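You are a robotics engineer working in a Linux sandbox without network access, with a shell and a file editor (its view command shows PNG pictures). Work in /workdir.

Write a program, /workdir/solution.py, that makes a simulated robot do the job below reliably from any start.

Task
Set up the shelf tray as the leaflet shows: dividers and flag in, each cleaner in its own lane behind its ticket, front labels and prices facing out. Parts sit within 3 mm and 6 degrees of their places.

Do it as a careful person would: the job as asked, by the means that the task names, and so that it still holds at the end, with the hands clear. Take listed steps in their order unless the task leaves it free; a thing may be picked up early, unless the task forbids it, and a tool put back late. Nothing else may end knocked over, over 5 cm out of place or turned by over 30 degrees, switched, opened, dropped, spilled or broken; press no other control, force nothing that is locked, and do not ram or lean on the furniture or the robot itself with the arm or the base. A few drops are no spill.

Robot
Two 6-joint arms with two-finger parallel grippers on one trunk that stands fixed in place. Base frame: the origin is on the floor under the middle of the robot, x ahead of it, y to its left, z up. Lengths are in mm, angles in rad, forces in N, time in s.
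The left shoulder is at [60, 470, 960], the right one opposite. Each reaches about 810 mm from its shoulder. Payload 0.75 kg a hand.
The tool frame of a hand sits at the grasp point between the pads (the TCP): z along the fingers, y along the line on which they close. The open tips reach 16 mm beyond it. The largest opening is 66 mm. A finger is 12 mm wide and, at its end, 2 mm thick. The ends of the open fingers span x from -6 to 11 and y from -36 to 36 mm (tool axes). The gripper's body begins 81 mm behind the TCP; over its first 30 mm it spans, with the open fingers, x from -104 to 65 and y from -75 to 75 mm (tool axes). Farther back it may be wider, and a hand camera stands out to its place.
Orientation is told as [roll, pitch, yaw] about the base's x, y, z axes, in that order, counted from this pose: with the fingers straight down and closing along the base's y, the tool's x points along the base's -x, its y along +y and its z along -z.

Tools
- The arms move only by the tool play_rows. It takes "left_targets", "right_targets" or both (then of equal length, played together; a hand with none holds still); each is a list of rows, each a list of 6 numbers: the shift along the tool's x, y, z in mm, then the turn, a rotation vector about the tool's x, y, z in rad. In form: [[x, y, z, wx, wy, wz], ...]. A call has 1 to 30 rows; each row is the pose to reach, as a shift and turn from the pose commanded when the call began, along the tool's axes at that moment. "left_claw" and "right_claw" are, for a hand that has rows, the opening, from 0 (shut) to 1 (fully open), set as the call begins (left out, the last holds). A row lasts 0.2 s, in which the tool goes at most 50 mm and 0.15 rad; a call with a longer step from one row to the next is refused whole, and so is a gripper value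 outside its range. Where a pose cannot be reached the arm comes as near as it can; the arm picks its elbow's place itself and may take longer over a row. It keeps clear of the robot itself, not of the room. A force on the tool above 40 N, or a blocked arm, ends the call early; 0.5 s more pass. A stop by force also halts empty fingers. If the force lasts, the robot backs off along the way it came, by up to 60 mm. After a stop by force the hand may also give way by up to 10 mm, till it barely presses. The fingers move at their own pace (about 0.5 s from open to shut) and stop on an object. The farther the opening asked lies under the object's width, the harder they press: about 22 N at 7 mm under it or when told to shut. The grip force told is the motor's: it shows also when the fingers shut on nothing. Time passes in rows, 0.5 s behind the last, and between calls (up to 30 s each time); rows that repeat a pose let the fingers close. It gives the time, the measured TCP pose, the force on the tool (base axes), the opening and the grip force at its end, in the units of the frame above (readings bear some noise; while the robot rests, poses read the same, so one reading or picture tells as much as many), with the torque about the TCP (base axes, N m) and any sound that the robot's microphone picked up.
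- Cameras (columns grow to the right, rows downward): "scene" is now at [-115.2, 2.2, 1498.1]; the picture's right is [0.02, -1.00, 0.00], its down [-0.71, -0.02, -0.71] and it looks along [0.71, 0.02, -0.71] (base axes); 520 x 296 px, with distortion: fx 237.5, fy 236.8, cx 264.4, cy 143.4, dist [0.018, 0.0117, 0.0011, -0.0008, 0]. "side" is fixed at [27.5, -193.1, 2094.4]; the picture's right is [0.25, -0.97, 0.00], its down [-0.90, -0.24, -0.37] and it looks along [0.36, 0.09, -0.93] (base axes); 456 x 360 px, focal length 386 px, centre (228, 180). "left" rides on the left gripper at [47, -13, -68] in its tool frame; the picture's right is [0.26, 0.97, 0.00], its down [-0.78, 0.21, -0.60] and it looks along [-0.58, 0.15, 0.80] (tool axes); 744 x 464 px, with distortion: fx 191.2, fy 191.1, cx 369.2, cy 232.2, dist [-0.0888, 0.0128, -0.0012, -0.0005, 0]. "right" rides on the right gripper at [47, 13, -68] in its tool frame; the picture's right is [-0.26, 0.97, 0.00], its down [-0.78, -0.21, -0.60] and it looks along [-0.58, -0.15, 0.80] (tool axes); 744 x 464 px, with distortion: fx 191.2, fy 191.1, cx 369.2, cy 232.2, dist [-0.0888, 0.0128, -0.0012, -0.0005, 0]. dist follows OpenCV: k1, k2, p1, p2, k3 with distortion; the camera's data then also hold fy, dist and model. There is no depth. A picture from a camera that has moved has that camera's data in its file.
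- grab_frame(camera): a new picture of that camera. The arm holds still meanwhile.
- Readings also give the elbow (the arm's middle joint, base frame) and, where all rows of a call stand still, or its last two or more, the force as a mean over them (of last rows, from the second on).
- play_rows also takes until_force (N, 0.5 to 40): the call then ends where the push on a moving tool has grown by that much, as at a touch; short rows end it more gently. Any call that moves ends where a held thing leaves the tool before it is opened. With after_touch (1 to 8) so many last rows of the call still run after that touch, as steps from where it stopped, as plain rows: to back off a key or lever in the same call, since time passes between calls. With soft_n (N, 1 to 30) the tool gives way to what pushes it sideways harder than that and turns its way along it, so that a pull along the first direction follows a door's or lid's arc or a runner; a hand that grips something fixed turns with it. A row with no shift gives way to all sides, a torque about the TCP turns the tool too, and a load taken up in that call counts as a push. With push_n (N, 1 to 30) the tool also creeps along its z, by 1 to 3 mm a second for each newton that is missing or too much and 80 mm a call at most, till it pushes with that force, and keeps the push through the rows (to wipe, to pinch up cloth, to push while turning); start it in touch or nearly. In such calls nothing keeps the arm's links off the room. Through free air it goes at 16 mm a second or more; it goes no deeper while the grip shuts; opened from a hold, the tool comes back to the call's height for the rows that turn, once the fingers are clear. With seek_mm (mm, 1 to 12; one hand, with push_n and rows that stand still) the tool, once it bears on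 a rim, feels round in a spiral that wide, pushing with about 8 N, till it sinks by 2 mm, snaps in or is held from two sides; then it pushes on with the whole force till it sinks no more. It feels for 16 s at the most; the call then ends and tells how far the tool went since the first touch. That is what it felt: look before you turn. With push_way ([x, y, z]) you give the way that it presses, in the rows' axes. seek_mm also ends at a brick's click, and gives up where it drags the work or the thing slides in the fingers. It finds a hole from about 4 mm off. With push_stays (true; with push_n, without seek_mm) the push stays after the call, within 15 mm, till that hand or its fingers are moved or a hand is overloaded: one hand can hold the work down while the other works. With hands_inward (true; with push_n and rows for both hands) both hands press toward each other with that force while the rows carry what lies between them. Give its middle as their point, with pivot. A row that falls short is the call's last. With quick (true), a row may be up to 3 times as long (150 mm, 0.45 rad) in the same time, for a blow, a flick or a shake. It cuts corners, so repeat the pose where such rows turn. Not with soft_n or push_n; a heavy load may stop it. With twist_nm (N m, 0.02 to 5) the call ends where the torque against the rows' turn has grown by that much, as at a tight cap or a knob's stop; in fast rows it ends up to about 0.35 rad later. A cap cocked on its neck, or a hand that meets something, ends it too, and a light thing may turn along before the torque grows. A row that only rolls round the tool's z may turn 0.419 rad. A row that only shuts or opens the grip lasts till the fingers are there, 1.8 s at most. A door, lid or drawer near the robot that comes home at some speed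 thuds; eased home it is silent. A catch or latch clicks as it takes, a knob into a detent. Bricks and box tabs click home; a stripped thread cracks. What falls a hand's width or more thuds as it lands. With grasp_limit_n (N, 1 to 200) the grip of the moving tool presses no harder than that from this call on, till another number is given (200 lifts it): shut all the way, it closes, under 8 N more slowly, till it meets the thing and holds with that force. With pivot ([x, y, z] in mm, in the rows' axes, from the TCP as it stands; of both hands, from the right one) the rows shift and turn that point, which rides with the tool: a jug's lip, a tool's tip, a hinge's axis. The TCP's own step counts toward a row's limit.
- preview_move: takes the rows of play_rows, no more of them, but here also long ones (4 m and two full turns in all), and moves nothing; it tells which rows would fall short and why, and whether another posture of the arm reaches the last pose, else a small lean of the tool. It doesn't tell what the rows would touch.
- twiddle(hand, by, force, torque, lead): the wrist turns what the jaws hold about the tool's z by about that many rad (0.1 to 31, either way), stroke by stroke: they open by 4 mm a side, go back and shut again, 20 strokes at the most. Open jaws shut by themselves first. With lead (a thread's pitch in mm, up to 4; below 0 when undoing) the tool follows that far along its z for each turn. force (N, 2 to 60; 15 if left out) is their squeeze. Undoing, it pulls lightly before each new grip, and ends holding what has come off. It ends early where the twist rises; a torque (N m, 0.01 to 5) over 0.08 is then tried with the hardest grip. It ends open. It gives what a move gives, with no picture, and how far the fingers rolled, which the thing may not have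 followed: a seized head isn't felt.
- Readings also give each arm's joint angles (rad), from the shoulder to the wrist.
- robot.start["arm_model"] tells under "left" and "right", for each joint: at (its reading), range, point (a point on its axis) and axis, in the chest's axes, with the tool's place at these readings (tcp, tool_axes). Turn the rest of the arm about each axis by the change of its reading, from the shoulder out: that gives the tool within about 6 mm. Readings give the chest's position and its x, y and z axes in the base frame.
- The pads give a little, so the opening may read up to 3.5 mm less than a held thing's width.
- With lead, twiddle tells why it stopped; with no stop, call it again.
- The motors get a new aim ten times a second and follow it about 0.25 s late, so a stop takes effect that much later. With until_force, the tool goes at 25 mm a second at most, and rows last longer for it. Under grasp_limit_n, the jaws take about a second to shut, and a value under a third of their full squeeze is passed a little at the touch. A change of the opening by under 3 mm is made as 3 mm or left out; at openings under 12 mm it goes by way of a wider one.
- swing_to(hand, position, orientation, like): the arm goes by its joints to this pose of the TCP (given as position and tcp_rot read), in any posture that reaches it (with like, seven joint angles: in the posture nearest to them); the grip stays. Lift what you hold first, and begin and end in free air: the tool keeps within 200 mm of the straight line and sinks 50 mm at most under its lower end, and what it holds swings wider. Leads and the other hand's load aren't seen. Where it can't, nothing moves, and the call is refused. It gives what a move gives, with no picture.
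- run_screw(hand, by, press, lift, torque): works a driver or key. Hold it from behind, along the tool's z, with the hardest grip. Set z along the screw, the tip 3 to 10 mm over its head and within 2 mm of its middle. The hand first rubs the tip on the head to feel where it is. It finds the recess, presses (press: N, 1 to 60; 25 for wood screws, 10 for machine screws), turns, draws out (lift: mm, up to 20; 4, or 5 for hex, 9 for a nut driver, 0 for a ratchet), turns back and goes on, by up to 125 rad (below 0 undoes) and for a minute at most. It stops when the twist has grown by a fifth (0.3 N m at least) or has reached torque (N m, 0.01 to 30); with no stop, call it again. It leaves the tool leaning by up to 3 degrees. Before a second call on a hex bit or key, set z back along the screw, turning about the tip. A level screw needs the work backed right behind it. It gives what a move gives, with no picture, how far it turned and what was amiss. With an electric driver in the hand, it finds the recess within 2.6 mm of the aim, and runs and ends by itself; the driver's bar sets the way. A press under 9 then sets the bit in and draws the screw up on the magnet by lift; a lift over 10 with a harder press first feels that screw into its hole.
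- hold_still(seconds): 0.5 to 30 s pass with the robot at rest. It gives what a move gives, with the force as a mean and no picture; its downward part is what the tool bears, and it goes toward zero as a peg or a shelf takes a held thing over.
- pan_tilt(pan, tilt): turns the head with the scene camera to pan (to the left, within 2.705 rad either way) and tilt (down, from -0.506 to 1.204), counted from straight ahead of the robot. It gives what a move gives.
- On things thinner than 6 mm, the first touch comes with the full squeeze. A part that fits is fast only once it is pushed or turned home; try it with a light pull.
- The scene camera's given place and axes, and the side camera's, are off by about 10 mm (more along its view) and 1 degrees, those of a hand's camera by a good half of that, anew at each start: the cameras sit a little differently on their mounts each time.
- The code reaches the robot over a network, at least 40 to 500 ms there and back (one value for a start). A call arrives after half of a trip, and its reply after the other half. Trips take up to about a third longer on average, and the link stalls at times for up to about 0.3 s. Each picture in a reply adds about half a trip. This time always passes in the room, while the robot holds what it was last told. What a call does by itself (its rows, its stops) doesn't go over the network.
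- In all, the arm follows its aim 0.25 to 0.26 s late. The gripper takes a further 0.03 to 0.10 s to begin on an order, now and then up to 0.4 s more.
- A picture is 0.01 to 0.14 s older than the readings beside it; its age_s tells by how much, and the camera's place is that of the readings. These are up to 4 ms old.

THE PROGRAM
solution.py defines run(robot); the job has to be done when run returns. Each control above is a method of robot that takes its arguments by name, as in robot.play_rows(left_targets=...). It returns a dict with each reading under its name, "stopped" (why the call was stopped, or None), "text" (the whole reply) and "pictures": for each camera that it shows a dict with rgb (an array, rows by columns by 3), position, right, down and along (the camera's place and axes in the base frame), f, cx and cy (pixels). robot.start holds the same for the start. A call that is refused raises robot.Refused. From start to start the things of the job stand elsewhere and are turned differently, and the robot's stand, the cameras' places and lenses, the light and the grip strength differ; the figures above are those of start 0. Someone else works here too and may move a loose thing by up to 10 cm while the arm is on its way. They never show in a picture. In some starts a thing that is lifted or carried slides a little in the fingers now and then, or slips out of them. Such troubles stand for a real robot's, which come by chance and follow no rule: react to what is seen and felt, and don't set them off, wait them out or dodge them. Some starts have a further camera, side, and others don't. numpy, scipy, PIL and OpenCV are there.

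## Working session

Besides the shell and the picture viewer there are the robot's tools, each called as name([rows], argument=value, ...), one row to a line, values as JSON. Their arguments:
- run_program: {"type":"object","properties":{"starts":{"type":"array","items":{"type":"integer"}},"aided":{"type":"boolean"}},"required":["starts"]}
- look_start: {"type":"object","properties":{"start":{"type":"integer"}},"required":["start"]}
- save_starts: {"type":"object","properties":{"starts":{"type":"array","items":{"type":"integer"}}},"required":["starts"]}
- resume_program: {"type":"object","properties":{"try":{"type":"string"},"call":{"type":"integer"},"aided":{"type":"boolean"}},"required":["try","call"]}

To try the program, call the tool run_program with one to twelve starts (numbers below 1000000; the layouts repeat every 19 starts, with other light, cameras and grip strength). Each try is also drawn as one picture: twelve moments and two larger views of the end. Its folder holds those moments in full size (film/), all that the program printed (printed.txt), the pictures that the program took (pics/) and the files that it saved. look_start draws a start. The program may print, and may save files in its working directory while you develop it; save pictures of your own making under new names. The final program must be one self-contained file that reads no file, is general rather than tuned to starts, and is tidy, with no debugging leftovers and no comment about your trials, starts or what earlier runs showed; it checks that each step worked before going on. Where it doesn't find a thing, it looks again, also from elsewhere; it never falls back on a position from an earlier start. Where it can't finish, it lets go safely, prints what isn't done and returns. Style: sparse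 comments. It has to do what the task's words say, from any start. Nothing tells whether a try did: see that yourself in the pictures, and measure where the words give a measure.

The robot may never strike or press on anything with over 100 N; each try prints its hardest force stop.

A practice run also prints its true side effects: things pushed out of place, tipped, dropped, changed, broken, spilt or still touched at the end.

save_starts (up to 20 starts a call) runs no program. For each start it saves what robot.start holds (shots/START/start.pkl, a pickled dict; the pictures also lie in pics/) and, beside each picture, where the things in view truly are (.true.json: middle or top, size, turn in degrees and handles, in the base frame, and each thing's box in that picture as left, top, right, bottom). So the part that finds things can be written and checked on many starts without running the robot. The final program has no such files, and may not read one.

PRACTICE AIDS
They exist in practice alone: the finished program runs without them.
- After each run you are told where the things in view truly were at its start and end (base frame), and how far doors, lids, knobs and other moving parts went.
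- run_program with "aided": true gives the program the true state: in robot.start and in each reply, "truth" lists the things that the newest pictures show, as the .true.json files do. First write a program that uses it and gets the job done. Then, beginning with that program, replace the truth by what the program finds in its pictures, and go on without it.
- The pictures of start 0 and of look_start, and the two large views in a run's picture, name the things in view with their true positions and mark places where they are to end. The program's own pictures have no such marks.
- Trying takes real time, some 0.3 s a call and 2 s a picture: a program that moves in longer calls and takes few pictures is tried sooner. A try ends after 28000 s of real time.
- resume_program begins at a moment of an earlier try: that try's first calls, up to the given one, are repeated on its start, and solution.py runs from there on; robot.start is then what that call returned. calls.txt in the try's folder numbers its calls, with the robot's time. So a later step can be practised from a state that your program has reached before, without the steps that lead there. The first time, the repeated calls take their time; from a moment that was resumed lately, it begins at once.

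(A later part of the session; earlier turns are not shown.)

View /workdir/tmp/chk_e.png

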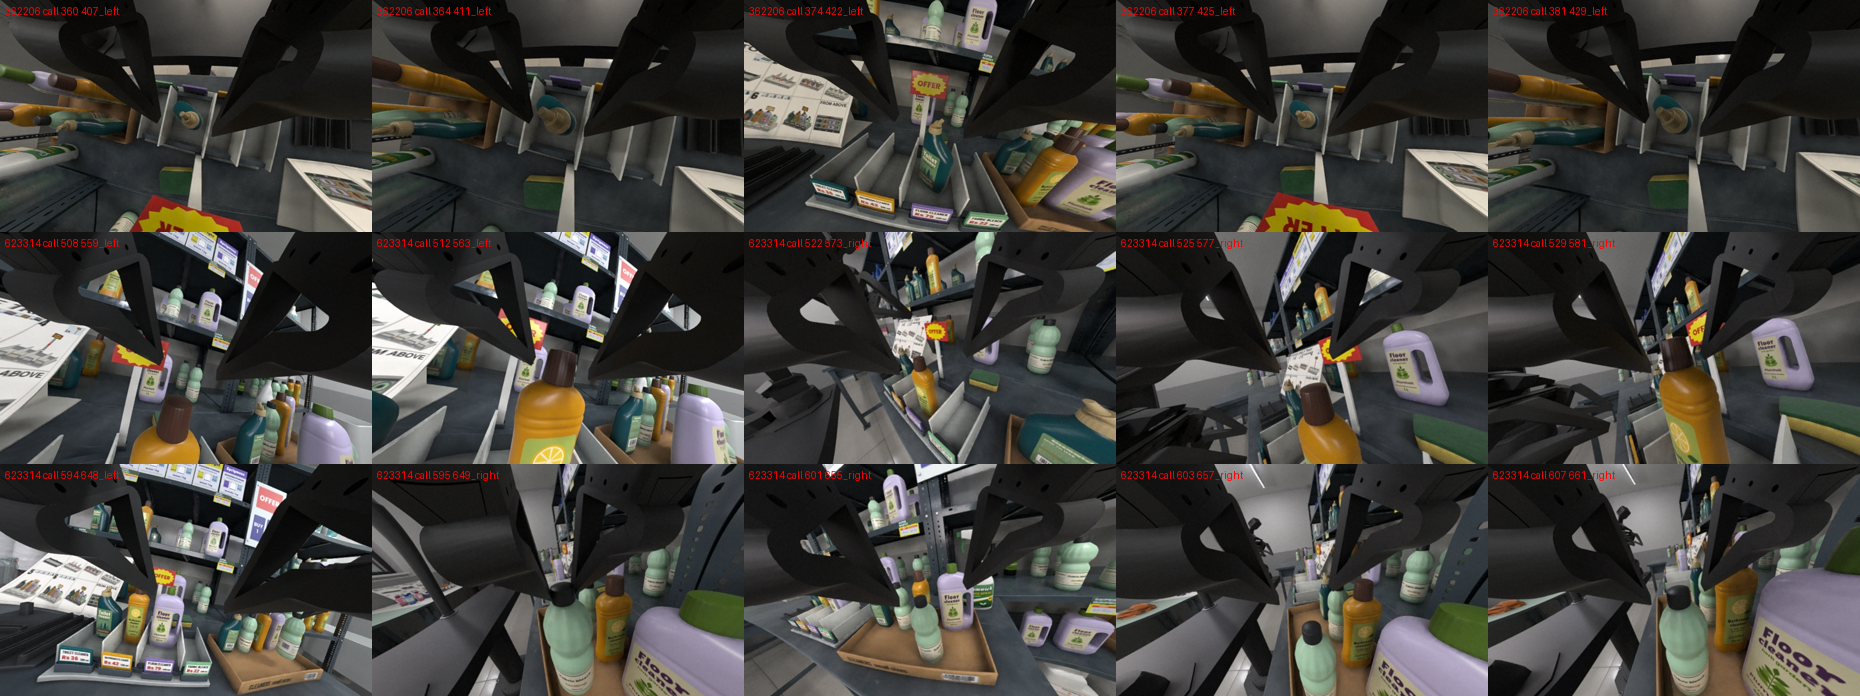

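View /workdir/tmp/chk_f.png

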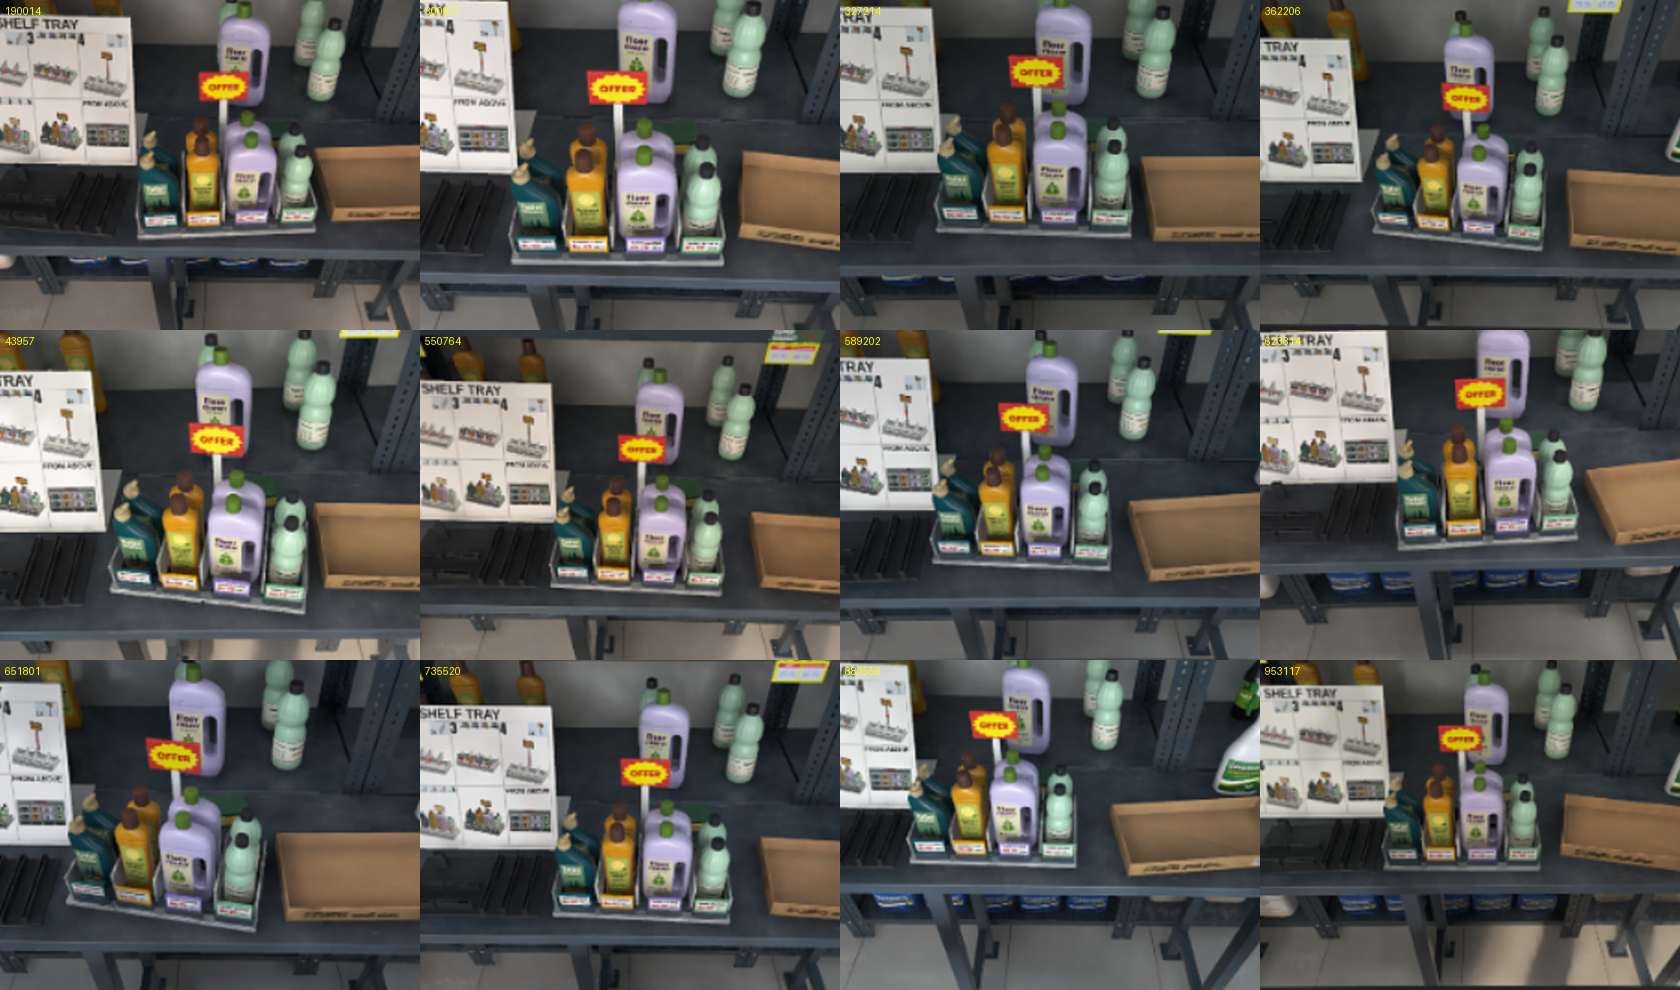

